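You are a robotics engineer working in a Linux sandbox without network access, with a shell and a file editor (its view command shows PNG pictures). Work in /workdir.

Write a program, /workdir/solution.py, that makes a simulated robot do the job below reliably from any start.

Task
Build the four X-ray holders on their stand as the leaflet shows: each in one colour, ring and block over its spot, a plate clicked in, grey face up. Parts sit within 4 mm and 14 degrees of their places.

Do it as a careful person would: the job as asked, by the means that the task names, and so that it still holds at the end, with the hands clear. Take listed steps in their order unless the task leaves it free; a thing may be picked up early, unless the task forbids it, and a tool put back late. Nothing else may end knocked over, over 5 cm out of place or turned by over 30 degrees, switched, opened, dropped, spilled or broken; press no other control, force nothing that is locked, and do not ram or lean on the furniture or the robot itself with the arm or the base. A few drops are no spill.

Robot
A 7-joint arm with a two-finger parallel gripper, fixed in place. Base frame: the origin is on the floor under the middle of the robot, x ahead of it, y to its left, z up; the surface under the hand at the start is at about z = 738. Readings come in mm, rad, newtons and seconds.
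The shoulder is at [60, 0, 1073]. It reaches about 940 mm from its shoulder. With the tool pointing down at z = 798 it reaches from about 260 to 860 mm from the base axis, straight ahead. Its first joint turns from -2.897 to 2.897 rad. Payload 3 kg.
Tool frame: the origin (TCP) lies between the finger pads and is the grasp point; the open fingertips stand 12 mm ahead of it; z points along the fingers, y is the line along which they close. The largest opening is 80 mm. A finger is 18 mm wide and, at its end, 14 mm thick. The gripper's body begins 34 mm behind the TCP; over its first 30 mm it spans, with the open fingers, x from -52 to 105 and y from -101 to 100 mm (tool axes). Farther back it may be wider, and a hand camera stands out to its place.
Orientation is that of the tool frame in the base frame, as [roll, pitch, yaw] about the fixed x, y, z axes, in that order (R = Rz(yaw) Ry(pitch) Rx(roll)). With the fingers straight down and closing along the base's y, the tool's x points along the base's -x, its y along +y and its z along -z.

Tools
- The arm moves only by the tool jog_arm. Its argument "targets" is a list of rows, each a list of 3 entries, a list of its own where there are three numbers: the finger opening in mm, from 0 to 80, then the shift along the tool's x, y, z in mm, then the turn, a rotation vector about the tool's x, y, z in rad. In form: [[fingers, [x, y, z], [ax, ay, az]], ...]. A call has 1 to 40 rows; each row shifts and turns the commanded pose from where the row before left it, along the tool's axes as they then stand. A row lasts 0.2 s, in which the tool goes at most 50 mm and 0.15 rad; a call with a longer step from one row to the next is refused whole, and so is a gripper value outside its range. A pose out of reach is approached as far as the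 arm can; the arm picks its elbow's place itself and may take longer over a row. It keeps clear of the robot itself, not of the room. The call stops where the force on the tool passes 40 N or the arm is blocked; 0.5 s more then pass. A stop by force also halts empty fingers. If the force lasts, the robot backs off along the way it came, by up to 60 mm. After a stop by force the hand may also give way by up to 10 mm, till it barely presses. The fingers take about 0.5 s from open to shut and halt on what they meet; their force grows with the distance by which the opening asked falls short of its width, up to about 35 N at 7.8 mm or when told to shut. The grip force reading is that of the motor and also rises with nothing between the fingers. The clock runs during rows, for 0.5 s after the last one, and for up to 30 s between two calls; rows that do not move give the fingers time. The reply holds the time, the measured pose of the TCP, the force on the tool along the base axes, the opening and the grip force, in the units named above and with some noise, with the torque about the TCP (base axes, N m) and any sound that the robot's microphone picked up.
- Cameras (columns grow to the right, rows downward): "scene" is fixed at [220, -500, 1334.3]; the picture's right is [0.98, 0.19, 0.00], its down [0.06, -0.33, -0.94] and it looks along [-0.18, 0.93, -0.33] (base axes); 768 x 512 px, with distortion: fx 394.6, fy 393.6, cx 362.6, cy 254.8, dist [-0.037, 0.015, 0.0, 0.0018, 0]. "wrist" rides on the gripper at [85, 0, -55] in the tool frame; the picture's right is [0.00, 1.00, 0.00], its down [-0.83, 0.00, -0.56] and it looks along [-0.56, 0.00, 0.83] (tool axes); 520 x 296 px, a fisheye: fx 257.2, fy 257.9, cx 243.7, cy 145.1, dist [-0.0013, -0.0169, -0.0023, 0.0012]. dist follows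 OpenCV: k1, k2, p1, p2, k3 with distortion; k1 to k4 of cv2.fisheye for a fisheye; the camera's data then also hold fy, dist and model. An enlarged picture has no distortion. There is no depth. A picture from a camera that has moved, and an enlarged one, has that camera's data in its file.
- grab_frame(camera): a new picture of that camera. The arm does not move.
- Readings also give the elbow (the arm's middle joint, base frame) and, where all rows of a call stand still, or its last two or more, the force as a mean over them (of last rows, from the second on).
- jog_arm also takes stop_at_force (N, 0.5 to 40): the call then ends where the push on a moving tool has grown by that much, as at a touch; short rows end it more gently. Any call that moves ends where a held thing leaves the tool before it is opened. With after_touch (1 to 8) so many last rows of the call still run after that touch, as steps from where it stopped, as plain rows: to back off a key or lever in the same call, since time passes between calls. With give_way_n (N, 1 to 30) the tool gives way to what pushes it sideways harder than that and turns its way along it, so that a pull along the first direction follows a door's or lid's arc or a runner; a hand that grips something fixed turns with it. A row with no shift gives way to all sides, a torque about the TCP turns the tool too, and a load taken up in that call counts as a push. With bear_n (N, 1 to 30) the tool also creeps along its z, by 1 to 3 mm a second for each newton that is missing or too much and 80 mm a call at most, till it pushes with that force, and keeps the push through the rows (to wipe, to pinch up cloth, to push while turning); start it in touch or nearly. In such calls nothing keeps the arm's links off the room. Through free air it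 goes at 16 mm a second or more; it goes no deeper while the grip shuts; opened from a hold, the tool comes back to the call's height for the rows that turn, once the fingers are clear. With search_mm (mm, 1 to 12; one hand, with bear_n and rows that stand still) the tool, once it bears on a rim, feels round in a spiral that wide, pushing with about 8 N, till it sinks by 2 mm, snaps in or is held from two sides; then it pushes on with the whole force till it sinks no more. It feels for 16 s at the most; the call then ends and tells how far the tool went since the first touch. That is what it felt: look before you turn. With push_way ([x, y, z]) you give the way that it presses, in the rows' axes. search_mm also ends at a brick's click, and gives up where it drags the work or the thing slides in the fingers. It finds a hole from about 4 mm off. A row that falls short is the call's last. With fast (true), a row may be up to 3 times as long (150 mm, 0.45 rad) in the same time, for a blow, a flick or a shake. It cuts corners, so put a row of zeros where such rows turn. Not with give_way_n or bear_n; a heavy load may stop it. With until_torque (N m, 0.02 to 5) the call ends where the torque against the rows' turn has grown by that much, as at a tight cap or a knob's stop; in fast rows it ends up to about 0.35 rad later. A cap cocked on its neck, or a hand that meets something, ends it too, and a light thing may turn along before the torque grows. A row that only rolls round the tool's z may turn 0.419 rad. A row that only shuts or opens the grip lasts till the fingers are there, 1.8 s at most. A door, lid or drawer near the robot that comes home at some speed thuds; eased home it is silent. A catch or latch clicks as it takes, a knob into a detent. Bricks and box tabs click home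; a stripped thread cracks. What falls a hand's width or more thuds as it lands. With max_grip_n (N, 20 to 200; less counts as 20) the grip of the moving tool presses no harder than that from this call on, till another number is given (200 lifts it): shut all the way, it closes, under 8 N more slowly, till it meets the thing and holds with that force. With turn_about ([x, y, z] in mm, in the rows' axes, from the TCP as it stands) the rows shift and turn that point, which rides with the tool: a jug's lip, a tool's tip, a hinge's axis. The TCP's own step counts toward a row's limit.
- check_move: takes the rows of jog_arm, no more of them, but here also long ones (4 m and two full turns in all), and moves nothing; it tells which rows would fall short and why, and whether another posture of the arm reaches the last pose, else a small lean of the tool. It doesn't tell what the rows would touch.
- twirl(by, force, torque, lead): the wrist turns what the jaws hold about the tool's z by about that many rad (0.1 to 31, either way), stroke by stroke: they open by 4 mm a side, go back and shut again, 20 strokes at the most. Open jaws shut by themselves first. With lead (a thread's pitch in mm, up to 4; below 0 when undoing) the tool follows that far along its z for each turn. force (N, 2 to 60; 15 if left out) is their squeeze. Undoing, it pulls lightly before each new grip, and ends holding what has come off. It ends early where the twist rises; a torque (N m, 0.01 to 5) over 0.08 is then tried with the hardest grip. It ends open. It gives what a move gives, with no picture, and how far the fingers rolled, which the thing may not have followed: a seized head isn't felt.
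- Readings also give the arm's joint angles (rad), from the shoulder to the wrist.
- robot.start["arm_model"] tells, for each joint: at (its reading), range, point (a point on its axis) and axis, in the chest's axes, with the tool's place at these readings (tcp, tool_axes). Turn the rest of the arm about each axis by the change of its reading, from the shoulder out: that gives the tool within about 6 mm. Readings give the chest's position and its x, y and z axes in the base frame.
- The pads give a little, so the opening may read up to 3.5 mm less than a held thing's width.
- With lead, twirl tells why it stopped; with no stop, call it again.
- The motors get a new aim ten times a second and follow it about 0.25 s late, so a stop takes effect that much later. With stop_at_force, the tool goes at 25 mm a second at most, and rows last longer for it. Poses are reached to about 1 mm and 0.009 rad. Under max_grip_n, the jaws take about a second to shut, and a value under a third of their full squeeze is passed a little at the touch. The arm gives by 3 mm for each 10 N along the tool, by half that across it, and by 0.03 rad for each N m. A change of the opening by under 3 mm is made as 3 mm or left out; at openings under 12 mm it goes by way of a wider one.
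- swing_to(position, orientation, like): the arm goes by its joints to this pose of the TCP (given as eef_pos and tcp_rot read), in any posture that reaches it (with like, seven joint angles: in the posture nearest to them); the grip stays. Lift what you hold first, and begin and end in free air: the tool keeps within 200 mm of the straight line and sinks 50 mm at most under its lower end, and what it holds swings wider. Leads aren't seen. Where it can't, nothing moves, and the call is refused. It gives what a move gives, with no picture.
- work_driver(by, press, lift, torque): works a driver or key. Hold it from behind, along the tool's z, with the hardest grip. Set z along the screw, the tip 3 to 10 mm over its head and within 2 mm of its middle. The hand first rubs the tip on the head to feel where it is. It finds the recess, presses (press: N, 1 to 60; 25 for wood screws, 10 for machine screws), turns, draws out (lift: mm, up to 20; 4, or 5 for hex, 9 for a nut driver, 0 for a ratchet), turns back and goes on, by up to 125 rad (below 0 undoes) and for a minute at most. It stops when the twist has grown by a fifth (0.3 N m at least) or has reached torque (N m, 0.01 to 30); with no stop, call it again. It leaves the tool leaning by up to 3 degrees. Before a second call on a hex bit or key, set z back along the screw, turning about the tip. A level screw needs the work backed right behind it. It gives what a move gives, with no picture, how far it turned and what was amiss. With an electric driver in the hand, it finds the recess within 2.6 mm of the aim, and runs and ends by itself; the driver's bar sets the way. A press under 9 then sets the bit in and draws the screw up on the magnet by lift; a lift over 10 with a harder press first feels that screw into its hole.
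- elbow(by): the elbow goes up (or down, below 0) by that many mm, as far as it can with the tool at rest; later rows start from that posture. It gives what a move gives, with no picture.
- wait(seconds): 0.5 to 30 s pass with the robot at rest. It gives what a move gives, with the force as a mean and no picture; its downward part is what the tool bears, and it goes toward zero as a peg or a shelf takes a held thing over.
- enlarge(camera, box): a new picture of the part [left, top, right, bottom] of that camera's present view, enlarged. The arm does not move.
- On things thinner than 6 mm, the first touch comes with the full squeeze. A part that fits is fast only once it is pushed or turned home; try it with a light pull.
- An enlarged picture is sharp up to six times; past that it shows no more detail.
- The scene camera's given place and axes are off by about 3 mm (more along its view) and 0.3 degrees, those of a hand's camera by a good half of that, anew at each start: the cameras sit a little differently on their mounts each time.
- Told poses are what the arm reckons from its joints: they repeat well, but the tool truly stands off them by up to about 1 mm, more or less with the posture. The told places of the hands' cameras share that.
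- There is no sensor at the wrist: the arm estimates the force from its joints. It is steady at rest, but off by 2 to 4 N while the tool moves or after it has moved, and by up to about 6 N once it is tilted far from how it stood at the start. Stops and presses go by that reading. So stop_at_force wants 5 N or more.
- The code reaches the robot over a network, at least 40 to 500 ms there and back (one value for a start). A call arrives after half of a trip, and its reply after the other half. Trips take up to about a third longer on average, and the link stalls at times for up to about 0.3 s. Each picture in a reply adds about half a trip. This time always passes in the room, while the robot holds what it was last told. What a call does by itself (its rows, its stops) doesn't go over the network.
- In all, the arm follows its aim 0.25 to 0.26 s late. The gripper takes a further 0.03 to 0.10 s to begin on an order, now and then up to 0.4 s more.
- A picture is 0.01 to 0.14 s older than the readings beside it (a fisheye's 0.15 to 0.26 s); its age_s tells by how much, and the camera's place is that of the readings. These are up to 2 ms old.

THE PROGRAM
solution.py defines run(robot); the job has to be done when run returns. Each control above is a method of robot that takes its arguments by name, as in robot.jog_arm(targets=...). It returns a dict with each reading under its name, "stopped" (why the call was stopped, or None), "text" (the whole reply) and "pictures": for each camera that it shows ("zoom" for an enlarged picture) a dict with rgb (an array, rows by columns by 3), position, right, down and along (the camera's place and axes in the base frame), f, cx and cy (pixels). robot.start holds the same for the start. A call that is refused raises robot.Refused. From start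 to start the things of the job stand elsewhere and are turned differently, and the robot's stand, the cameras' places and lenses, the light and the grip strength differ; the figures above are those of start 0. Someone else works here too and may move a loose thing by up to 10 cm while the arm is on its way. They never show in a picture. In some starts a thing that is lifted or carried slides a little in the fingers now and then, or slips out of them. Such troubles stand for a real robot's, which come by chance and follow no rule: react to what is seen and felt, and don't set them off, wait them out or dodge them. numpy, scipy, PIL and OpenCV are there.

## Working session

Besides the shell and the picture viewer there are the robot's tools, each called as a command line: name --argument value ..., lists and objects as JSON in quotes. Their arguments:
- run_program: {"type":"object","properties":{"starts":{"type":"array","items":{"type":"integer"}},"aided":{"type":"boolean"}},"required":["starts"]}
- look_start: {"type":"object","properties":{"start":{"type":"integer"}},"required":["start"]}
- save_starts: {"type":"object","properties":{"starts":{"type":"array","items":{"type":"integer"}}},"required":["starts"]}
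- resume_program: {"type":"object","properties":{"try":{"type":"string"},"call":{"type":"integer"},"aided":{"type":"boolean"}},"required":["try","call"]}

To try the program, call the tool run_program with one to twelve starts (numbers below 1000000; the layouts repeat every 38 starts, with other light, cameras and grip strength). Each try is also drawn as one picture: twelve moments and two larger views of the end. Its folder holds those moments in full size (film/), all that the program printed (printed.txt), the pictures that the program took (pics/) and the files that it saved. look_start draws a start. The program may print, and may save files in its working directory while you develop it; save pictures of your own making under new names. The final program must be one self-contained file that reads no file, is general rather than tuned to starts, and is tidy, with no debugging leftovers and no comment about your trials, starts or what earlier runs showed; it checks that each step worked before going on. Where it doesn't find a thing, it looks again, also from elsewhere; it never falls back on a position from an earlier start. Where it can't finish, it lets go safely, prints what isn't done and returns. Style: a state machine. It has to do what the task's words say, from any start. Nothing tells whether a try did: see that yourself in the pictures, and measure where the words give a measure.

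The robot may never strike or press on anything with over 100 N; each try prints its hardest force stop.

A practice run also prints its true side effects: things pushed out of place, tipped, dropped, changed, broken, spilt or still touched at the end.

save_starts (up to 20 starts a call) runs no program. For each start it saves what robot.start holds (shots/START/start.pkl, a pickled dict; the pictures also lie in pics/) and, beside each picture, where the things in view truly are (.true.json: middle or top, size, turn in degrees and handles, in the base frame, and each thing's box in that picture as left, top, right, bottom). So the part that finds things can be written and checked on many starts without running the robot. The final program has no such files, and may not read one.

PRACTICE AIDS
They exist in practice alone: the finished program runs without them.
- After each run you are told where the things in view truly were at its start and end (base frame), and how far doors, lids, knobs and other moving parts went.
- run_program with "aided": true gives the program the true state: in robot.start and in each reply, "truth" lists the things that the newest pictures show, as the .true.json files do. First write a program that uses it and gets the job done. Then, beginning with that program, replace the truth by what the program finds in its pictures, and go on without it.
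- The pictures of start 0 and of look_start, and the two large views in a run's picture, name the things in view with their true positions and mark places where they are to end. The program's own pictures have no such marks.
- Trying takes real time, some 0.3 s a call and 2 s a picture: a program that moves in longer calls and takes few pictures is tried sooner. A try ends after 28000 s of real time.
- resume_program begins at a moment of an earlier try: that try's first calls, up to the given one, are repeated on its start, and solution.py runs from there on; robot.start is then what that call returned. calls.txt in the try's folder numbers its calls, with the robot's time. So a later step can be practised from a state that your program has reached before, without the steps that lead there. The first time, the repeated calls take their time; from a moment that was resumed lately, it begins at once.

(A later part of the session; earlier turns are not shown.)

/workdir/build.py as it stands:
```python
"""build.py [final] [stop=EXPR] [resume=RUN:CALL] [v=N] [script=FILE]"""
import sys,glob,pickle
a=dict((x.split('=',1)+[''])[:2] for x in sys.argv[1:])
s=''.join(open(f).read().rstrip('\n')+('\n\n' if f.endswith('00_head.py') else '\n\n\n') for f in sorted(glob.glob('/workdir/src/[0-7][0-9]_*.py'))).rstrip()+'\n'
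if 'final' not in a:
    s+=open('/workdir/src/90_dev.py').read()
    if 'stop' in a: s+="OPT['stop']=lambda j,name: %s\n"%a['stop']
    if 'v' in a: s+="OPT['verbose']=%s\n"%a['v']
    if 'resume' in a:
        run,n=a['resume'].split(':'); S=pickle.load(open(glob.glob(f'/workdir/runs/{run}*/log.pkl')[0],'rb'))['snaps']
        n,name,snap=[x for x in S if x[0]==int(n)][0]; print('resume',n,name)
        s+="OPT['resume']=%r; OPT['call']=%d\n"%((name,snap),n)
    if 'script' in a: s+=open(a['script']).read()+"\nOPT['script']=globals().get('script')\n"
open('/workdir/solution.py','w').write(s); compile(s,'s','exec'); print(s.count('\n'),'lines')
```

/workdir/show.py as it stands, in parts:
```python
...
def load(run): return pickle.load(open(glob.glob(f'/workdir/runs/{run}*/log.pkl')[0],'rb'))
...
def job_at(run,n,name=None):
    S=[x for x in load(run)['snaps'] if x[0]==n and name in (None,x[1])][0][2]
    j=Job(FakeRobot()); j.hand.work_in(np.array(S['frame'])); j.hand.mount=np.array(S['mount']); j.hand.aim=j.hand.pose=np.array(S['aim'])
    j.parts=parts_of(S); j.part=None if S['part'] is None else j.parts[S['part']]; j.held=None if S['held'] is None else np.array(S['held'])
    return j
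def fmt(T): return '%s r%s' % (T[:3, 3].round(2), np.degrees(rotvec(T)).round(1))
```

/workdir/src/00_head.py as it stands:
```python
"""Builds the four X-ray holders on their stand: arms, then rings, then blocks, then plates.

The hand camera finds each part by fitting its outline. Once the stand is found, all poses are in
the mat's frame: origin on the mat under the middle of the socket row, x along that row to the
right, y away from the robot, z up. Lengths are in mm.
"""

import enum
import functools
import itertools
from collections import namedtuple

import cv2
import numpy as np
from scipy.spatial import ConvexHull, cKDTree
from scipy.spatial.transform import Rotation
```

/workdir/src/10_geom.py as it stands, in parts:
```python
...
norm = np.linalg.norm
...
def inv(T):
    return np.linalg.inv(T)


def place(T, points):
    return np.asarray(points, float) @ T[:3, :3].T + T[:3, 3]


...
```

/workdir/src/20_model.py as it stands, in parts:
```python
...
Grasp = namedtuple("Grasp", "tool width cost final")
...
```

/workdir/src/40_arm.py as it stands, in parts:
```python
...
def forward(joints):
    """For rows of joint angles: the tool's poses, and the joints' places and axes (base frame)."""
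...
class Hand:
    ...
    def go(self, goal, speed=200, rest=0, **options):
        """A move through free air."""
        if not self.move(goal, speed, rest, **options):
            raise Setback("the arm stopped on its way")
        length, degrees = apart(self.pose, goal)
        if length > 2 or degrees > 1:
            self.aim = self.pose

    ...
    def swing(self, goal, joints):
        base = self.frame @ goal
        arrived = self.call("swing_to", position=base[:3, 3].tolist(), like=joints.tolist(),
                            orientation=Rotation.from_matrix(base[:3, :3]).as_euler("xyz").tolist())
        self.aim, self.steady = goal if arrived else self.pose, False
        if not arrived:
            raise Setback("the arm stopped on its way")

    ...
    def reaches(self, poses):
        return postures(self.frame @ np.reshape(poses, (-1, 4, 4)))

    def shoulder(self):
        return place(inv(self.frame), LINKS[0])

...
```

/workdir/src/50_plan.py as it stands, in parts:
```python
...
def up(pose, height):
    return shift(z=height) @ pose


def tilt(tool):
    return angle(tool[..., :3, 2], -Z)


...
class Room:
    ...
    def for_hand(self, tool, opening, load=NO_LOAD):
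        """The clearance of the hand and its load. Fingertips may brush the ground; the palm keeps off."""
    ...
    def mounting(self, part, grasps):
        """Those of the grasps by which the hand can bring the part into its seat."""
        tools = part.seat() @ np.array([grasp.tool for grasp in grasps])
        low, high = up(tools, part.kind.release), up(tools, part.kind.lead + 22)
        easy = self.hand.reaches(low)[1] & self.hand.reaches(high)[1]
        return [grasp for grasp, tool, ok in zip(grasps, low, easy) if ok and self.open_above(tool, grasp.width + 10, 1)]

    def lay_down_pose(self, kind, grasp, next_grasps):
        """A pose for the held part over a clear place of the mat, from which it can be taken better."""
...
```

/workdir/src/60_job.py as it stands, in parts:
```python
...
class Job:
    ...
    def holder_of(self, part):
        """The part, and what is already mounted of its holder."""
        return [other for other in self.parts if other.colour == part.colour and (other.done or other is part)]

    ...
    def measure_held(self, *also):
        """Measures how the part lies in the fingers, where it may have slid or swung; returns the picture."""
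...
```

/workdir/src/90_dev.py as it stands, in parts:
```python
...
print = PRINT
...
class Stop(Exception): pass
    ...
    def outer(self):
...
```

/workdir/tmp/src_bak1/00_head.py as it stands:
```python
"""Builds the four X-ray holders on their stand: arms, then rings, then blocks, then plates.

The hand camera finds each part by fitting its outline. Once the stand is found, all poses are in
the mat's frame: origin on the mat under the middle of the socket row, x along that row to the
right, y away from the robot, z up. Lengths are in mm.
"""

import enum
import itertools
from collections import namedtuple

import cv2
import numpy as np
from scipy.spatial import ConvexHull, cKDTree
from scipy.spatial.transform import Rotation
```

```bash
cd /workdir && sed -n 124,185p runs/015_start3/detail.txt | cut -c1-200
```

```text
VERIFY the purple holder's arm calls 146-153 t284 cpu 0.3
    fit purple arm pics [35, 36] x1 share 0.89 n311 [38.76  0.05 13.98] r[0.3 0.2 0.1]
    TRUTH [38.8  0.5 75.2] tilt 1 mine [39.  -0.2 76.5]
LOCATE the green holder's ring calls 153-159 t294 cpu 0.2
    fit green ring pics [37, 38] x1 share 0.96 n431 [-208.05   11.51   -0.68] r[0.  0.1 0.1]
    TRUTH [-208.2  -19.1    8.2] tilt 0 mine [-208.   -19.     8.3]
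PLAN the green holder's ring calls 159-159 t294 cpu 1.5
    pick cost 32.9 opening 20 tilt 0 pad [-13.9 -60.1  10.5] dir [ 0.  0. -1.] tumble True
GRASP the green holder's ring calls 159-165 t306 cpu 0.1
    fit green ring pics [39] x1 share 0.99 n215 [-208.16   11.69   -0.64] r[0.  0.1 0.1]
    #169 swing_to t310.7 at [-217.2  -94.2   61.9] F[1.8 0.1 3. ] w0.0 the held thing left the tool; the commanded pose is now the measured one ['stopped: the held thing left the tool; the commanded p
LAY_DOWN the green holder's ring calls 165-169 t311 cpu 0.2
    fit green ring pics [40] x1 share 0.99 n150 [-207.99   11.65   33.75] r[-0.   0.1 -0.3]
!! LAY_DOWN, the green holder's ring: the arm stopped on its way
RECOVER the green holder's ring calls 169-171 t314 cpu 0.0
LOCATE the green holder's ring calls 171-171 t314 cpu 0.0
    TRUTH [-208.5  -46.5    8.2] tilt 0 mine None
SEARCH the green holder's ring calls 171-180 t328 cpu 1.6
    fit green ring pics [41] x8 share 0.81 n218 [-205.67  -18.82    1.28] r[-1.5  0.8 -5. ]
    fit green ring pics [42, 43] x1 share 0.97 n430 [-205.39  -16.54   -0.57] r[-0.1 -0.  -6.2]
    TRUTH [-208.5  -46.5    8.2] tilt 0 mine [-208.7  -46.8    8.5]
PLAN the green holder's ring calls 180-180 t328 cpu 0.4
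    pick cost 9.3 opening 26 tilt 24 pad [ 0.   0.1 16.7] dir [ 0.    0.41 -0.91] tumble False
    #184 jog_arm t336.3 at [-206.4  -23.9   35.7] F[ 2.  -2.   1.6] w26.2 stopped in row 8: the force on the tool changed by as much as was asked; the commanded pose now lies on the row's line, as far
GRASP the green holder's ring calls 180-184 t336 cpu 0.1
    fit green ring pics [44] x1 share 1.00 n212 [-205.26  -16.39   -0.56] r[-0.2  0.  -6.2]
!! GRASP, the green holder's ring: the fingers met something
RECOVER the green holder's ring calls 184-186 t339 cpu 0.0
LOCATE the green holder's ring calls 186-192 t348 cpu 0.2
    fit green ring pics [45, 46] x1 share 0.97 n429 [-205.35  -16.15   -0.5 ] r[ 0.4 -0.1 -6.2]
    TRUTH [-208.5  -46.5    8.2] tilt 0 mine [-208.7  -46.5    8.3]
PLAN the green holder's ring calls 192-192 t348 cpu 0.4
    pick cost 10.0 opening 26 tilt 18 pad [ 0.  -0.4 19.2] dir [ 0.    0.31 -0.95] tumble False
GRASP the green holder's ring calls 192-198 t360 cpu 0.1
    fit green ring pics [47] x1 share 1.00 n211 [-205.73  -16.12   -0.55] r[ 0.3 -0.1 -6.2]
    #199 jog_arm t361.9 at [-205.4  -17.9  166.5] F[ 1.7  0.  -0.2] w0.0 stopped in row 4: the held thing left the tool; the commanded pose is now the measured one ['stopped in row 4: the held thing l
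CARRY the green holder's ring calls 198-199 t362 cpu 0.1
!! CARRY, the green holder's ring: the arm stopped on its way
RECOVER the green holder's ring calls 199-201 t365 cpu 0.0
LOCATE the orange holder's ring calls 201-207 t374 cpu 0.2
    fit orange ring pics [48, 49] x1 share 0.96 n430 [-300.17   11.18   -0.3 ] r[-0.   0.3  0. ]
    TRUTH [-300.3  -19.6    8.2] tilt 0 mine [-300.1  -19.3    8.7]
PLAN the orange holder's ring calls 207-207 t374 cpu 0.3
    pick cost 6.4 opening 26 tilt 24 pad [ 0.   0.1 16.7] dir [ 0.    0.41 -0.91] tumble False
GRASP the orange holder's ring calls 207-213 t386 cpu 0.1
    fit orange ring pics [50] x1 share 1.00 n211 [-300.23   11.19   -0.35] r[-0.1  0.3  0. ]
CARRY the orange holder's ring calls 213-216 t392 cpu 0.2
ALIGN the orange holder's ring calls 216-223 t400 cpu 0.2
    fit orange ring pics [51] x1 share 0.98 n180 [-39.31   0.94 161.32] r[0.3 0.  0.5]
    fit orange arm pics [51] x1 share 0.89 n134 [-39.37  -0.04  13.99] r[0.  0.2 0.1]
    fit orange ring pics [52] x1 share 0.93 n183 [-38.86  -0.34 147.05] r[0.1 0.1 0.1]
    fit orange arm pics [52] x1 share 0.93 n135 [-39.27  -0.15  13.96] r[0.1 0.2 0.1]
    held vs grasp [-0.32  0.8  -0.29] r[ 0.3 -0.1  0.6] seat [-39.1   -0.2   66.96] r[0.1 0.2 0.1] now [-38.98   0.19 141.17] r[0.1 0.2 0.1]
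    TRUTH [-38.9 -30.  149.2] tilt 0 mine [-38.9 -30.3 150.1]
    #224 jog_arm t403.3 at [-38.9  -1.  112.6] F[ 1.1 -0.4  0. ] w11.5  
    #225 jog_arm t404.9 at [-38.9  -1.  112.7] F[ 0.9 -0.4  0.1] w21.4  
    #226 jog_arm t406.2 at [-39.2  -1.2 141.9] F[ 1.3 -0.8 -1.8] w21.4  
INSERT the orange holder's ring calls 223-226 t406 cpu 0.0
VERIFY the orange holder's ring calls 226-233 t417 cpu 0.4
    fit orange arm pics [53, 54] x1 share 0.96 n191 [-39.36  -0.02  13.96] r[0.6 0.2 0.1]
    fit orange ring pics [53, 54] x1 share 1.00 n413 [-39.11  -0.15  66.56] r[2.1 0.3 0.4]
    TRUTH [-38.9 -30.   74.2] tilt 3 mine [-38.8 -30.9  74.4]
```

```bash
cd /workdir && sed -n '1056,1062p' runs/015_start2/calls.txt; cat > tmp/t.py <<'E'
from show import *
np.set_printoptions(precision=2,suppress=True,linewidth=200)
j=job_at('015_start2',1056,'LAY_DOWN'); hand=j.hand; part=j.part; hand.width=22
room=j.room(part); load=place(j.held,part.kind.coarse)
G=j.room(*j.holder_of(part)).mounting(part,[g for g in part.kind.grasps if g.final])
pose=room.lay_down_pose(part.kind,Grasp(inv(j.held),22,0,False),G); goal=up(pose@inv(j.held),25)
print(fmt(hand.aim),tilt(hand.aim),fmt(goal),tilt(goal),hand.shoulder())
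for height in range(0,361,30):
    start,end=(up(pose,max(0,height-pose[2,3])) for pose in (hand.aim,goal))
    (first,last),easy=hand.reaches([start,end])
    shares=np.linspace(0,1,2+int(norm((last-first)*[700,600,600,400,250,250,120])/12))
    way=inv(hand.frame)@forward(first+np.outer(shares,last-first))[0]
    c=[room.for_hand(pose,hand.width,load) for pose in way]
    print(height,min(c),first,last,easy,way[:,2,3].min())
    if min(c)>15:
        for w,x in list(zip(way,c))[::6]: print(w[:3,3],x)
        break
S=[x for x in load('015_start3')['snaps'] if x[0]==180][0][2]
for k,c,T,d,t in S['parts']: print(k,c,None if T is None else fmt(np.array(T)),d)
E
./py tmp/t.py; sed -n 4,45p runs/015_start3/detail.txt | cut -c1-130; head -c 1500 runs/015_start3/printed.txt
```

```text
1056 1631.7 s jog_arm
1057 1633.0 s wait
1058 1633.3 s enlarge
1059 1634.8 s jog_arm
1060 1636.4 s jog_arm
1061 1637.7 s wait
1062 1638.1 s enlarge
[-202.98 -200.67   65.96] r[148.5 -36.8  70.4] 50.67213208558718 [-195.7  -211.79   88.42] r[ 69.3 106.9 -41.5] 57.8418133081317 [ -30.86 -678.41  317.86]
0 -0.33816218518059316 [ 1.54  0.71 -0.1   1.76 -0.38  1.47 -0.39] [ 1.28  0.81 -0.    1.51 -0.01  1.83 -3.21] [ True  True] 65.96240724865947
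30 -0.33816218518059316 [ 1.54  0.71 -0.1   1.76 -0.38  1.47 -0.39] [ 1.28  0.81 -0.    1.51 -0.01  1.83 -3.21] [ True  True] 65.96240724865947
60 -0.33816218518059316 [ 1.54  0.71 -0.1   1.76 -0.38  1.47 -0.39] [ 1.28  0.81 -0.    1.51 -0.01  1.83 -3.21] [ True  True] 65.96240724865947
90 4.811601514902044 [ 1.53  0.66 -0.1   1.77 -0.39  1.51 -0.4 ] [ 1.28  0.81 -0.    1.51 -0.02  1.83 -3.21] [ True  True] 85.9961946665261
120 25.153302396802047 [ 1.52  0.6  -0.09  1.77 -0.39  1.55 -0.41] [ 1.28  0.76 -0.    1.52 -0.02  1.88 -3.21] [ True  True] 116.0144255404748
[-202.98 -200.67  120.  ] 80.30190962371354
[-199.06 -203.38  118.01] 47.76364015676423
[-196.42 -206.03  116.64] 32.02067708275615
[-194.95 -208.39  116.03] 36.51143320703774
[-194.49 -210.27  116.31] 48.72124139760417
[-194.82 -211.45  117.6 ] 35.17611818265713
[-195.7  -211.79  120.  ] 32.67169552688943
SURVEY  calls 16-25 t40 cpu 27.4
    fit teal arm pics [6] x4 share 0.94 n145 [ -49.77 -133.99   -0.15] r[-0.1  0.1 -0. ]
    fit teal arm pics [6, 7, 8] x1 share 0.84 n305 [ -49.83 -134.11   -0.23] r[-0.2  0.3 -0. ]
    fit orange arm pics [6] x4 share 0.95 n161 [ -49.51 -209.1     0.02] r[-0.2 -0.1 -0. ]
    fit orange arm pics [6, 7, 8] x1 share 0.82 n298 [ -49.59 -209.24    0.08] r[-0.3 -0.1 -0. ]
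    fit purple arm pics [6] x4 share 0.93 n160 [-114.75 -133.61   -0.12] r[0.  0.2 0. ]
    fit purple arm pics [6, 7, 8] x1 share 0.87 n321 [-114.3  -133.07   -0.08] r[ 0.3 -0.  -0. ]
    fit green arm pics [6] x4 share 0.87 n136 [-114.86 -208.75   -0.03] r[ 0.   0.1 -0. ]
    fit green arm pics [6, 7, 8] x2 share 0.83 n275 [-114.59 -208.48    0.09] r[-0.2  0.4 -0. ]
    fit green arm pics [7] x4 share 0.00 n0 [-115. -208.    0.] r[0. 0. 0.]
    fit green arm pics [8] x4 share 0.84 n139 [-114.61 -207.79   -0.01] r[-0.1  0.   0. ]
    fit teal ring pics [7] x16 share 0.81 n208 [207.6    1.8   28.24] r[53.6 -5.2 -0.8]
    fit teal ring pics [6, 7, 8] x2 share 0.86 n331 [208.69  11.64   1.38] r[ 0.8 -1.4 -1.1]
    fit orange ring pics [6] x8 share 0.74 n207 [-295.1    -8.21   32.4 ] r[68.1 20.3  2.7]
    fit orange ring pics [6, 7, 8] x15 share 0.69 n271 [-299.21    9.39    1.14] r[-1.2 -0.2  0.6]
    fit orange ring pics [7] x8 share 0.50 n175 [ 199.81 -202.56   24.39] r[29.7 53.7 28.2]
    fit orange ring pics [8] x16 share 0.81 n63 [-293.74  -66.32   10.1 ] r[  -1.1   -2.3 -179.7]
    fit purple ring pics [6] x8 share 0.44 n185 [-197.16 -116.23   27.8 ] r[ 36.8 -52.9 -28. ]
    fit purple ring pics [7] x5 share 0.80 n199 [390.29 -13.13   4.28] r[  -3.    -3.9 -149.6]
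    fit purple ring pics [6, 7, 8] x1 share 0.81 n198 [390.27 -13.     4.31] r[  -3.1   -4.1 -149.6]
    fit green ring pics [6] x15 share 0.88 n213 [-207.67    8.63    1.62] r[-1.1  0.5  0.7]
    fit green ring pics [6, 7, 8] x1 share 0.81 n400 [-207.73    9.11    0.71] r[-2.4  0.9  1. ]
    fit teal block pics [7] x8 share 0.82 n266 [321.38 -95.06   4.43] r[27.2  8.5 25.1]
    fit teal block pics [6, 7, 8] x1 share 0.83 n268 [321.81 -94.98   4.19] r[26.9  8.  24.7]
    fit orange block pics [7] x8 share 0.97 n287 [ 206.3  -190.06    5.36] r[28.4  0.3  1.5]
    fit orange block pics [6, 7, 8] x1 share 0.91 n555 [ 206.57 -190.45    2.04] r[28.7  0.4  1.3]
    fit purple block pics [6] x8 share 0.78 n245 [-204.14 -115.27   -8.15] r[ 0.9 -1.2  0.2]
    fit purple block pics [6, 7, 8] x7 share 0.49 n500 [-205.35 -112.76   -4.63] r[5.4 1.1 0.1]
    fit purple block pics [8] x8 share 0.84 n241 [-213.18 -108.82   -9.14] r[ 4.4  0.5 -2.2]
    fit green block pics [6] x6 share 0.88 n279 [-291.22 -204.26    6.97] r[  14.3  -34.5 -129.7]
    fit green block pics [6, 7, 8] x1 share 0.89 n279 [-291.48 -204.04    6.33] r[  14.4  -34.5 -129.7]
    fit light plate pics [6] x30 share 0.00 n0 [  40.  -213.    10.4] r[0. 0. 0.]
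    fit dark plate pics [6] x20 share 0.34 n100 [-325.49 -164.25    1.58] r[  75.4 -163.5   -0. ]
    fit light plate pics [7] x10 share 1.00 n154 [  40.42 -212.04   10.76] r[ 0.2  0.5 -0.1]
    fit light plate pics [6, 7, 8] x4 share 1.00 n308 [  40.35 -212.05   10.58] r[ 0.3  0.6 -0.1]
LOCATE the orange holder's arm calls 25-31 t77 cpu 0.3
    fit orange arm pics [9, 10] x1 share 0.96 n331 [ -49.4  -208.15   -0.48] r[-0.2  0.2 -0. ]
    TRUTH [ -49.5 -207.3   61.2] tilt 0 mine [ -49.2 -207.9   62. ]
PLAN the orange holder's arm calls 31-31 t77 cpu 1.3
    pick cost 2.5 opening 18 tilt 18 pad [  0.   -1.1 112.3] dir [ 0.    0.31 -0.95] tumble False
GRASP the orange holder's arm calls 31-37 t89 cpu 0.1
    fit orange arm pics [11] x1 share 0.98 n174 [ -49.49 -208.25   -0.49] r[-0.2  0.1 -0. ]
LAY_DOWN, the green holder's ring: the arm stopped on its way
GRASP, the green holder's ring: the fingers met something
CARRY, the green holder's ring: the arm stopped on its way
All four holders are built.Traceback (most recent call last):
  File "/workdir/tmp/t.py", line 18, in <module>
    S=[x for x in load('015_start3')['snaps'] if x[0]==180][0][2]
                  ~~~~^^^^^^^^^^^^^^
TypeError: 'numpy.ndarray' object is not callable
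```

```bash
cd /workdir && cat > tmp/t.py <<'E'
from show import *
s=start(2)
for k in s['arm_model']['joints'] if 'joints' in s['arm_model'] else s['arm_model']: print(k)
E
./py tmp/t.py; cat > tmp/s.py <<'E'
def script(j):
    hand=j.hand
    def sw(q):
        q=np.array(q,float); T=inv(hand.frame)@forward(q[None])[0][0]
        try: hand.swing(T,q); print('ok',q,(hand.joints-q).round(2),T[2,3].round())
        except Setback as e: print('NO',q,e)
    for q6 in (1.88,2.4,0.2):
      for q7 in (-0.4,-2.0,-2.6,-2.9,-3.2,-3.5,-0.4,-3.2,-0.4,1.2,1.6,1.9):
        sw([1.28,0.2,0,1.6,0,q6,q7])
E
python3 build.py resume=015_start2:16 script=tmp/s.py
```

```text
at
range
point
axis
slides
tcp
tool_axes
resume 16 SURVEY
1579 lines
```

resume_program --try "015_start2" --call 16 --aided true

```text
start 2: the program ran to its end; ended at 126 s after 37 calls; force stops 0; side effects: none; picture: runs/017_start2/film.png
truly, at the start (base frame, mm): teal collared arm middle [370.0, 449.0, 817.0], turned -37.0 degrees; teal aiming ring middle [645.0, 386.0, 764.0], turned -37.0 degrees; teal holder block middle [695.0, 207.0, 760.0], turned 177.0 degrees; orange collared arm middle [325.0, 389.0, 817.0], turned -37.0 degrees; orange aiming ring middle [250.0, 704.0, 764.0], turned 147.0 degrees; orange holder block middle [556.0, 326.0, 761.0], turned 168.0 degrees; purple collared arm middle [318.0, 488.0, 817.0], turned -37.0 degrees; purple aiming ring middle [736.0, 306.0, 764.0], turned -125.0 degrees; purple holder block middle [238.0, 531.0, 779.0], turned -37.0 degrees; green collared arm middle [273.0, 427.0, 817.0], turned -37.0 degrees; green aiming ring middle [312.0, 635.0, 764.0], turned -37.0 degrees; green holder block middle [211.0, 427.0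, 761.0], turned 11.0 degrees; sleeved plate middle [442.0, 395.0, 765.0], turned -37.0 degrees; sleeved plate middle [395.0, 331.0, 765.0], turned -37.0 degrees; sleeved plate middle [502.0, 350.0, 765.0], turned -37.0 degrees; sleeved plate middle [455.0, 286.0, 765.0], turned -37.0 degrees
truly, at the end (base frame, mm): teal collared arm middle [370.0, 449.0, 817.0], turned -37.0 degrees; teal aiming ring middle [645.0, 386.0, 764.0], turned -37.0 degrees; orange aiming ring middle [250.0, 704.0, 764.0], turned 147.0 degrees; orange holder block middle [556.0, 326.0, 761.0], turned 168.0 degrees; purple collared arm middle [318.0, 488.0, 817.0], turned -37.0 degrees; purple holder block middle [238.0, 531.0, 779.0], turned -37.0 degrees; green aiming ring middle [312.0, 635.0, 764.0], turned -37.0 degrees; sleeved plate middle [442.0, 395.0, 765.0], turned -37.0 degrees; sleeved plate middle [395.0, 331.0, 765.0], turned -37.0 degrees; sleeved plate middle [502.0, 350.0, 765.0], turned -37.0 degrees
0.01 -0.   -0.01  0.    0.   -0.    0.  ] 381.0
ok [1.28 0.2  0.   1.6  0.   1.88 1.6 ] [ 0.03  0.   -0.03  0.    0.    0.   -0.01] 381.0
ok [1.28 0.2  0.   1.6  0.   1.88 1.9 ] [ 0.04 -0.   -0.05  0.    0.01 -0.   -0.  ] 381.0
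ok [ 1.28  0.2   0.    1.6   0.    2.4  -0.4 ] [-0.07  0.    0.08  0.   -0.    0.    0.02] 426.0
ok [ 1.28  0.2   0.    1.6   0.    2.4  -2.  ] [-0.07 -0.    0.08  0.   -0.    0.    0.01] 426.0
ok [ 1.28  0.2   0.    1.6   0.    2.4  -2.6 ] [-0.06  0.    0.06  0.   -0.    0.    0.01] 426.0
ok [ 1.28  0.2   0.    1.6   0.    2.4  -2.9 ] [-0.09  0.    0.1  -0.   -0.    0.    0.02] 426.0
ok [ 1.28  0.2   0.    1.6   0.    2.4  -3.2 ] [-0.04 -0.    0.05  0.   -0.   -0.    0.  ] 426.0
ok [ 1.28  0.2   0.    1.6   0.    2.4  -3.5 ] [-0.08  0.    0.09 -0.   -0.    0.    0.02] 426.0
ok [ 1.28  0.2   0.    1.6   0.    2.4  -0.4 ] [ 0.02 -0.   -0.02  0.    0.    0.   -0.01] 426.0
ok [ 1.28  0.2   0.    1.6   0.    2.4  -3.2 ] [-0.12  0.    0.13  0.   -0.    0.    0.02] 426.0
ok [ 1.28  0.2   0.    1.6   0.    2.4  -0.4 ] [-0.04 -0.    0.04  0.    0.    0.    0.01] 426.0
ok [1.28 0.2  0.   1.6  0.   2.4  1.2 ] [ 0. -0.  0.  0. -0. -0.  0.] 426.0
ok [1.28 0.2  0.   1.6  0.   2.4  1.6 ] [ 0.03 -0.   -0.03  0.    0.    0.   -0.01] 426.0
ok [1.28 0.2  0.   1.6  0.   2.4  1.9 ] [ 0.05 -0.   -0.05  0.    0.   -0.   -0.01] 426.0
ok [ 1.28  0.2   0.    1.6   0.    0.2  -0.4 ] [-0.05  0.    0.05 -0.   -0.03  0.    0.01] 598.0
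ok [ 1.28  0.2   0.    1.6   0.    0.2  -2.  ] [-0.05 -0.    0.06  0.   -0.05 -0.    0.04] 598.0
ok [ 1.28  0.2   0.    1.6   0.    0.2  -2.6 ] [-0.1   0.    0.11  0.   -0.06 -0.    0.04] 598.0
ok [ 1.28  0.2   0.    1.6   0.    0.2  -2.9 ] [-0.    0.    0.   -0.    0.    0.   -0.01] 598.0
ok [ 1.28  0.2   0.    1.6   0.    0.2  -3.2 ] [-0.06  0.    0.07  0.   -0.03 -0.01  0.02] 598.0
ok [ 1.28  0.2   0.    1.6   0.    0.2  -3.5 ] [-0.05  0.    0.05 -0.   -0.04  0.    0.02] 598.0
ok [ 1.28  0.2   0.    1.6   0.    0.2  -0.4 ] [-0.02  0.    0.02  0.   -0.   -0.01 -0.01] 598.0
ok [ 1.28  0.2   0.    1.6   0.    0.2  -3.2 ] [-0.01 -0.    0.01 -0.   -0.02  0.01  0.02] 598.0
ok [ 1.28  0.2   0.    1.6   0.    0.2  -0.4 ] [-0.01 -0.    0.01  0.   -0.01  0.    0.01] 598.0
ok [1.28 0.2  0.   1.6  0.   0.2  1.2 ] [ 0.04 -0.   -0.04  0.    0.   -0.    0.  ] 598.0
ok [1.28 0.2  0.   1.6  0.   0.2  1.6 ] [ 0.01  0.   -0.01  0.    0.01 -0.01 -0.01] 598.0
ok [1.28 0.2  0.   1.6  0.   0.2  1.9 ] [ 0.06  0.   -0.06 -0.    0.04  0.   -0.02] 598.0
```

```bash
cd /workdir && grep -c ok runs/017_start2/printed.txt; grep NO runs/017_start2/printed.txt; cat > tmp/t.py <<'E'
from show import *
print(start(2)['arm_model']['range'])
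E
./py tmp/t.py; cat > tmp/s.py <<'E'
def script(j):
    hand=j.hand
    def sw(q,dz=0):
        q=np.array(q,float); T=up(inv(hand.frame)@forward(q[None])[0][0],dz)
        try: hand.swing(T,q); print('ok',q,(hand.joints-q).round(2),T[2,3].round())
        except Setback as e: print('NO',q,e)
    a=np.array([1.52,0.6,-0.09,1.77,-0.39,1.55,-0.41]); b=np.array([1.28,0.76,0,1.52,-0.02,1.88,-3.21])
    sw(a,200); hand.go(up(hand.aim,-100)); print(hand.joints)
    sw(b,100)
    sw(a,100); sw((a+b)/2,100); sw(b,100)
    sw(b,50); sw(b); sw(a); hand.go(up(hand.aim,-40));hand.go(up(hand.aim,40)); print(hand.joints); sw(b)
E
python3 build.py resume=015_start2:16 script=tmp/s.py
```

```text
36
[[-2.86234, 2.86234], [-1.72788, 1.72788], [-2.86234, 2.86234], [0.10472, 3.03687], [-2.86234, 2.86234], [-0.57596, 3.12414], [-3.64774, 2.07694]]
resume 16 SURVEY
1581 lines
```

resume_program --try "015_start2" --call 16

```text
start 2: the program ran to its end; ended at 58 s after 13 calls; force stops 0; side effects: none; picture: runs/018_start2/film.png
truly, at the start (base frame, mm): teal collared arm middle [370.0, 449.0, 817.0], turned -37.0 degrees; teal aiming ring middle [645.0, 386.0, 764.0], turned -37.0 degrees; teal holder block middle [695.0, 207.0, 760.0], turned 177.0 degrees; orange collared arm middle [325.0, 389.0, 817.0], turned -37.0 degrees; orange aiming ring middle [250.0, 704.0, 764.0], turned 147.0 degrees; orange holder block middle [556.0, 326.0, 761.0], turned 168.0 degrees; purple collared arm middle [318.0, 488.0, 817.0], turned -37.0 degrees; purple aiming ring middle [736.0, 306.0, 764.0], turned -125.0 degrees; purple holder block middle [238.0, 531.0, 779.0], turned -37.0 degrees; green collared arm middle [273.0, 427.0, 817.0], turned -37.0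 degrees; green aiming ring middle [312.0, 635.0, 764.0], turned -37.0 degrees; green holder block middle [211.0, 427.0, 761.0], turned 11.0 degrees; sleeved plate middle [442.0, 395.0, 765.0], turned -37.0 degrees; sleeved plate middle [395.0, 331.0, 765.0], turned -37.0 degrees; sleeved plate middle [502.0, 350.0, 765.0], turned -37.0 degrees; sleeved plate middle [455.0, 286.0, 765.0], turned -37.0 degrees
truly, at the end (base frame, mm): teal collared arm middle [370.0, 449.0, 817.0], turned -37.0 degrees; teal aiming ring middle [645.0, 386.0, 764.0], turned -37.0 degrees; teal holder block middle [695.0, 207.0, 760.0], turned 177.0 degrees; orange collared arm middle [325.0, 389.0, 817.0], turned -37.0 degrees; orange aiming ring middle [250.0, 704.0, 764.0], turned 147.0 degrees; orange holder block middle [556.0, 326.0, 761.0], turned 168.0 degrees; purple collared arm middle [318.0, 488.0, 817.0], turned -37.0 degrees; purple aiming ring middle [736.0, 306.0, 764.0], turned -125.0 degrees; purple holder block middle [238.0, 531.0, 779.0], turned -37.0 degrees; green collared arm middle [273.0, 427.0, 817.0], turned -37.0 degrees; green aiming ring middle [312.0, 635.0, 764.0], turned -37.0 degrees; green holder block middle [211.0, 427.0, 761.0], turned 11.0 degrees; sleeved plate middle [442.0, 395.0, 765.0], turned -37.0 degrees; sleeved plate middle [395.0, 331.0, 765.0], turned -37.0 degrees; sleeved plate middle [502.0, 350.0, 765.0], turned -37.0 degrees; sleeved plate middle [455.0, 286.0, 765.0], turned -37.0 degrees
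ok [ 1.52  0.6  -0.09  1.77 -0.39  1.55 -0.41] [ 0.32 -0.22 -0.35 -0.14  0.04  0.34 -0.21] 321.0
[ 1.82  0.48 -0.43  1.74 -0.3   1.69 -0.56]
ok [ 1.28  0.76  0.    1.52 -0.02  1.88 -3.21] [-0.05 -0.14  0.07 -0.03 -0.02  0.17  0.02] 219.0
ok [ 1.52  0.6  -0.09  1.77 -0.39  1.55 -0.41] [ 0.16 -0.14 -0.18 -0.03  0.04  0.15 -0.11] 221.0
ok [ 1.4   0.68 -0.04  1.65 -0.21  1.71 -1.81] [-0.01 -0.14  0.02 -0.04 -0.02  0.18 -0.03] 216.0
ok [ 1.28  0.76  0.    1.52 -0.02  1.88 -3.21] [-0.07 -0.14  0.09 -0.03 -0.03  0.18  0.03] 219.0
ok [ 1.28  0.76  0.    1.52 -0.02  1.88 -3.21] [-0.05 -0.08  0.07 -0.01 -0.02  0.09  0.02] 169.0
ok [ 1.28  0.76  0.    1.52 -0.02  1.88 -3.21] [-0.06  0.    0.08 -0.   -0.04  0.    0.03] 119.0
ok [ 1.52  0.6  -0.09  1.77 -0.39  1.55 -0.41] [-0.02 -0.    0.03  0.   -0.01  0.    0.01] 121.0
[ 1.48  0.59 -0.05  1.77 -0.41  1.55 -0.4 ]
ok [ 1.28  0.76  0.    1.52 -0.02  1.88 -3.21] [-0.07  0.    0.08 -0.01 -0.04  0.01  0.03] 119.0
```

```bash
cd /workdir && cat > tmp/s.py <<'E'
def script(j):
    hand=j.hand; part=j.part
    def sw(q,dz=0):
        q=np.array(q,float); T=up(inv(hand.frame)@forward(q[None])[0][0],dz)
        try: hand.swing(T,q); print('ok',q,(hand.joints-q).round(2),T[2,3].round()); return True
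        except Setback as e: print('NO',q,e)
    hand.aim=hand.pose; print(hand.joints, fmt(hand.pose))
    j.measure_held()
    room=j.room(part)
    pose=room.lay_down_pose(part.kind,Grasp(inv(j.held),22,0,False),j.grasps); goal=up(pose@inv(j.held),25)
    goal=up(goal,hand.pose[2,3]-goal[2,3]); b=hand.reaches(goal)[0][0]; a=hand.joints
    way=inv(hand.frame)@forward(a+np.outer(np.linspace(0,1,6),b-a))[0]; print(way[:,:3,3])
    sw(b) or (sw((a+b)/2),sw(b))
E
python3 build.py resume=015_start2:1056 script=tmp/s.py
```

```text
resume 1056 LAY_DOWN
1583 lines
```

resume_program --try "015_start2" --call 1059

```text
start 2: the program ran to its end; ended at 1631 s after 1 calls; force stops 1, the hardest at 40 N; side effects: holder block teal is still touched; picture: runs/019_start2/film.png
truly, at the start (base frame, mm): teal collared arm middle [370.0, 449.0, 817.0], turned -37.0 degrees; teal aiming ring middle [645.0, 386.0, 764.0], turned -37.0 degrees; teal holder block middle [695.0, 207.0, 760.0], turned 177.0 degrees; orange collared arm middle [325.0, 389.0, 817.0], turned -37.0 degrees; orange aiming ring middle [250.0, 704.0, 764.0], turned 147.0 degrees; orange holder block middle [556.0, 326.0, 761.0], turned 168.0 degrees; purple collared arm middle [318.0, 488.0, 817.0], turned -37.0 degrees; purple aiming ring middle [736.0, 306.0, 764.0], turned -125.0 degrees; purple holder block middle [238.0, 531.0, 779.0], turned -37.0 degrees; green collared arm middle [273.0, 427.0, 817.0], turned -37.0 degrees; green aiming ring middle [312.0, 635.0, 764.0], turned -37.0 degrees; green holder block middle [211.0, 427.0, 761.0], turned 11.0 degrees; sleeved plate middle [442.0, 395.0, 765.0], turned -37.0 degrees; sleeved plate middle [395.0, 331.0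, 765.0], turned -37.0 degrees; sleeved plate middle [502.0, 350.0, 765.0], turned -37.0 degrees; sleeved plate middle [455.0, 286.0, 765.0], turned -37.0 degrees
truly, at the end (base frame, mm): teal collared arm middle [404.0, 604.0, 838.0], turned -39.0 degrees; teal aiming ring middle [385.0, 581.0, 836.0], turned -39.0 degrees; teal holder block middle [219.0, 491.0, 864.0], turned 164.0 degrees; orange collared arm middle [465.0, 555.0, 836.0], turned -39.0 degrees; orange aiming ring middle [445.0, 531.0, 834.0], turned -39.0 degrees; orange holder block middle [446.0, 512.0, 806.0], turned -3.0 degrees; purple collared arm middle [525.0, 506.0, 834.0], turned -40.0 degrees; purple aiming ring middle [550.0, 487.0, 831.0], turned 53.0 degrees; purple holder block middle [548.0, 486.0, 891.0], turned 50.0 degrees; green collared arm middle [585.0, 456.0, 832.0], turned -129.0 degrees; green aiming ring middle [570.0, 429.0, 831.0], turned -30.0 degrees; green holder block middle [519.0, 214.0, 761.0], turned -57.0 degrees; sleeved plate middle [443.0, 395.0, 765.0], turned -37.0 degrees; sleeved plate middle [395.0, 331.0, 765.0], turned -37.0 degrees; sleeved plate middle [503.0, 350.0, 765.0], turned -37.0 degrees; sleeved plate middle [455.0, 286.0, 765.0], turned -37.0 degrees
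[ 1.5   0.6  -0.06  1.77 -0.41  1.56 -0.4 ] [-202.48 -201.42  119.8 ] r[148.4 -37.   70.4]
Traceback (most recent call last):
  File "solution.py", line 1558, in run
    if OPT.get('script'): OPT['script'](JOB)
                          ~~~~~~~~~~~~~^^^^^
  File "solution.py", line 1576, in script
    j.measure_held()
    ~~~~~~~~~~~~~~^^
  File "solution.py", line 1200, in measure_held
    self.check_hold()
    ~~~~~~~~~~~~~~~^^
  File "solution.py", line 1238, in check_hold
    raise Setback("it is not in the fingers")
<run_path>.Setback: it is not in the fingers
```

```bash
cd /workdir && cat > tmp/s.py <<'E'
def script(j):
    hand=j.hand; part=j.part
    def sw(q,dz=0):
        q=np.array(q,float); T=up(inv(hand.frame)@forward(q[None])[0][0],dz)
        try: hand.swing(T,q); print('ok',q,(hand.joints-q).round(2),T[2,3].round()); return True
        except Setback as e: print('NO',q,e)
    hand.aim=hand.pose; print(hand.joints, fmt(hand.pose),hand.width)
    room=j.room(part)
    pose=room.lay_down_pose(part.kind,Grasp(inv(j.held),22,0,False),j.grasps); goal=up(pose@inv(j.held),25)
    goal=up(goal,hand.pose[2,3]-goal[2,3]); b=hand.reaches(goal)[0][0]; a=hand.joints
    way=inv(hand.frame)@forward(a+np.outer(np.linspace(0,1,6),b-a))[0]; print(way[:,:3,3])
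    sw(b) or (sw((a+b)/2),sw(b))
E
python3 build.py resume=015_start2:1060 script=tmp/s.py
```

```text
resume 1060 RECOVER
1582 lines
```

resume_program --try "015_start2" --call 1059

```text
start 2: the program ran to its end; ended at 1637 s after 4 calls; force stops 0; side effects: holder block teal is still touched; picture: runs/020_start2/film.png
truly, at the start (base frame, mm): teal collared arm middle [370.0, 449.0, 817.0], turned -37.0 degrees; teal aiming ring middle [645.0, 386.0, 764.0], turned -37.0 degrees; teal holder block middle [695.0, 207.0, 760.0], turned 177.0 degrees; orange collared arm middle [325.0, 389.0, 817.0], turned -37.0 degrees; orange aiming ring middle [250.0, 704.0, 764.0], turned 147.0 degrees; orange holder block middle [556.0, 326.0, 761.0], turned 168.0 degrees; purple collared arm middle [318.0, 488.0, 817.0], turned -37.0 degrees; purple aiming ring middle [736.0, 306.0, 764.0], turned -125.0 degrees; purple holder block middle [238.0, 531.0, 779.0], turned -37.0 degrees; green collared arm middle [273.0, 427.0, 817.0], turned -37.0 degrees; green aiming ring middle [312.0, 635.0, 764.0], turned -37.0 degrees; green holder block middle [211.0, 427.0, 761.0], turned 11.0 degrees; sleeved plate middle [442.0, 395.0, 765.0], turned -37.0 degrees; sleeved plate middle [395.0, 331.0, 765.0], turned -37.0 degrees; sleeved plate middle [502.0, 350.0, 765.0], turned -37.0 degrees; sleeved plate middle [455.0, 286.0, 765.0], turned -37.0 degrees
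truly, at the end (base frame, mm): teal collared arm middle [404.0, 604.0, 838.0], turned -39.0 degrees; teal aiming ring middle [385.0, 581.0, 836.0], turned -39.0 degrees; teal holder block middle [192.0, 465.0, 878.0], turned 76.0 degrees; orange collared arm middle [465.0, 555.0, 836.0], turned -39.0 degrees; orange aiming ring middle [445.0, 531.0, 834.0], turned -39.0 degrees; orange holder block middle [446.0, 512.0, 806.0], turned -3.0 degrees; purple collared arm middle [525.0, 506.0, 834.0], turned -40.0 degrees; purple aiming ring middle [550.0, 487.0, 831.0], turned 53.0 degrees; purple holder block middle [548.0, 486.0, 891.0], turned 50.0 degrees; green collared arm middle [585.0, 456.0, 832.0], turned -129.0 degrees; green aiming ring middle [570.0, 429.0, 831.0], turned -30.0 degrees; green holder block middle [519.0, 214.0, 761.0], turned -57.0 degrees; sleeved plate middle [443.0, 395.0, 765.0], turned -37.0 degrees; sleeved plate middle [395.0, 331.0, 765.0], turned -37.0 degrees; sleeved plate middle [503.0, 350.0, 765.0], turned -37.0 degrees; sleeved plate middle [455.0, 286.0, 765.0], turned -37.0 degrees
[ 1.5   0.6  -0.06  1.77 -0.41  1.56 -0.4 ] [-202.48 -201.42  119.8 ] r[148.4 -37.   70.4] 3.0
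[[-202.35 -200.65  120.29]
 [-197.89 -203.8   118.  ]
 [-195.31 -206.79  116.59]
 [-194.4  -209.22  116.29]
 [-194.81 -210.76  117.31]
 [-196.17 -211.12  119.8 ]]
NO [ 1.28  0.76 -0.    1.51 -0.01  1.87 -3.2 ] swing_to was refused: it found no way there; nothing moved
ok [ 1.39  0.68 -0.03  1.64 -0.21  1.72 -1.8 ] [ 0.04  0.   -0.04  0.    0.02 -0.   -0.01] 116.0
ok [ 1.28  0.76 -0.    1.51 -0.01  1.87 -3.2 ] [-0.06  0.    0.07 -0.   -0.03  0.    0.03] 120.0
```

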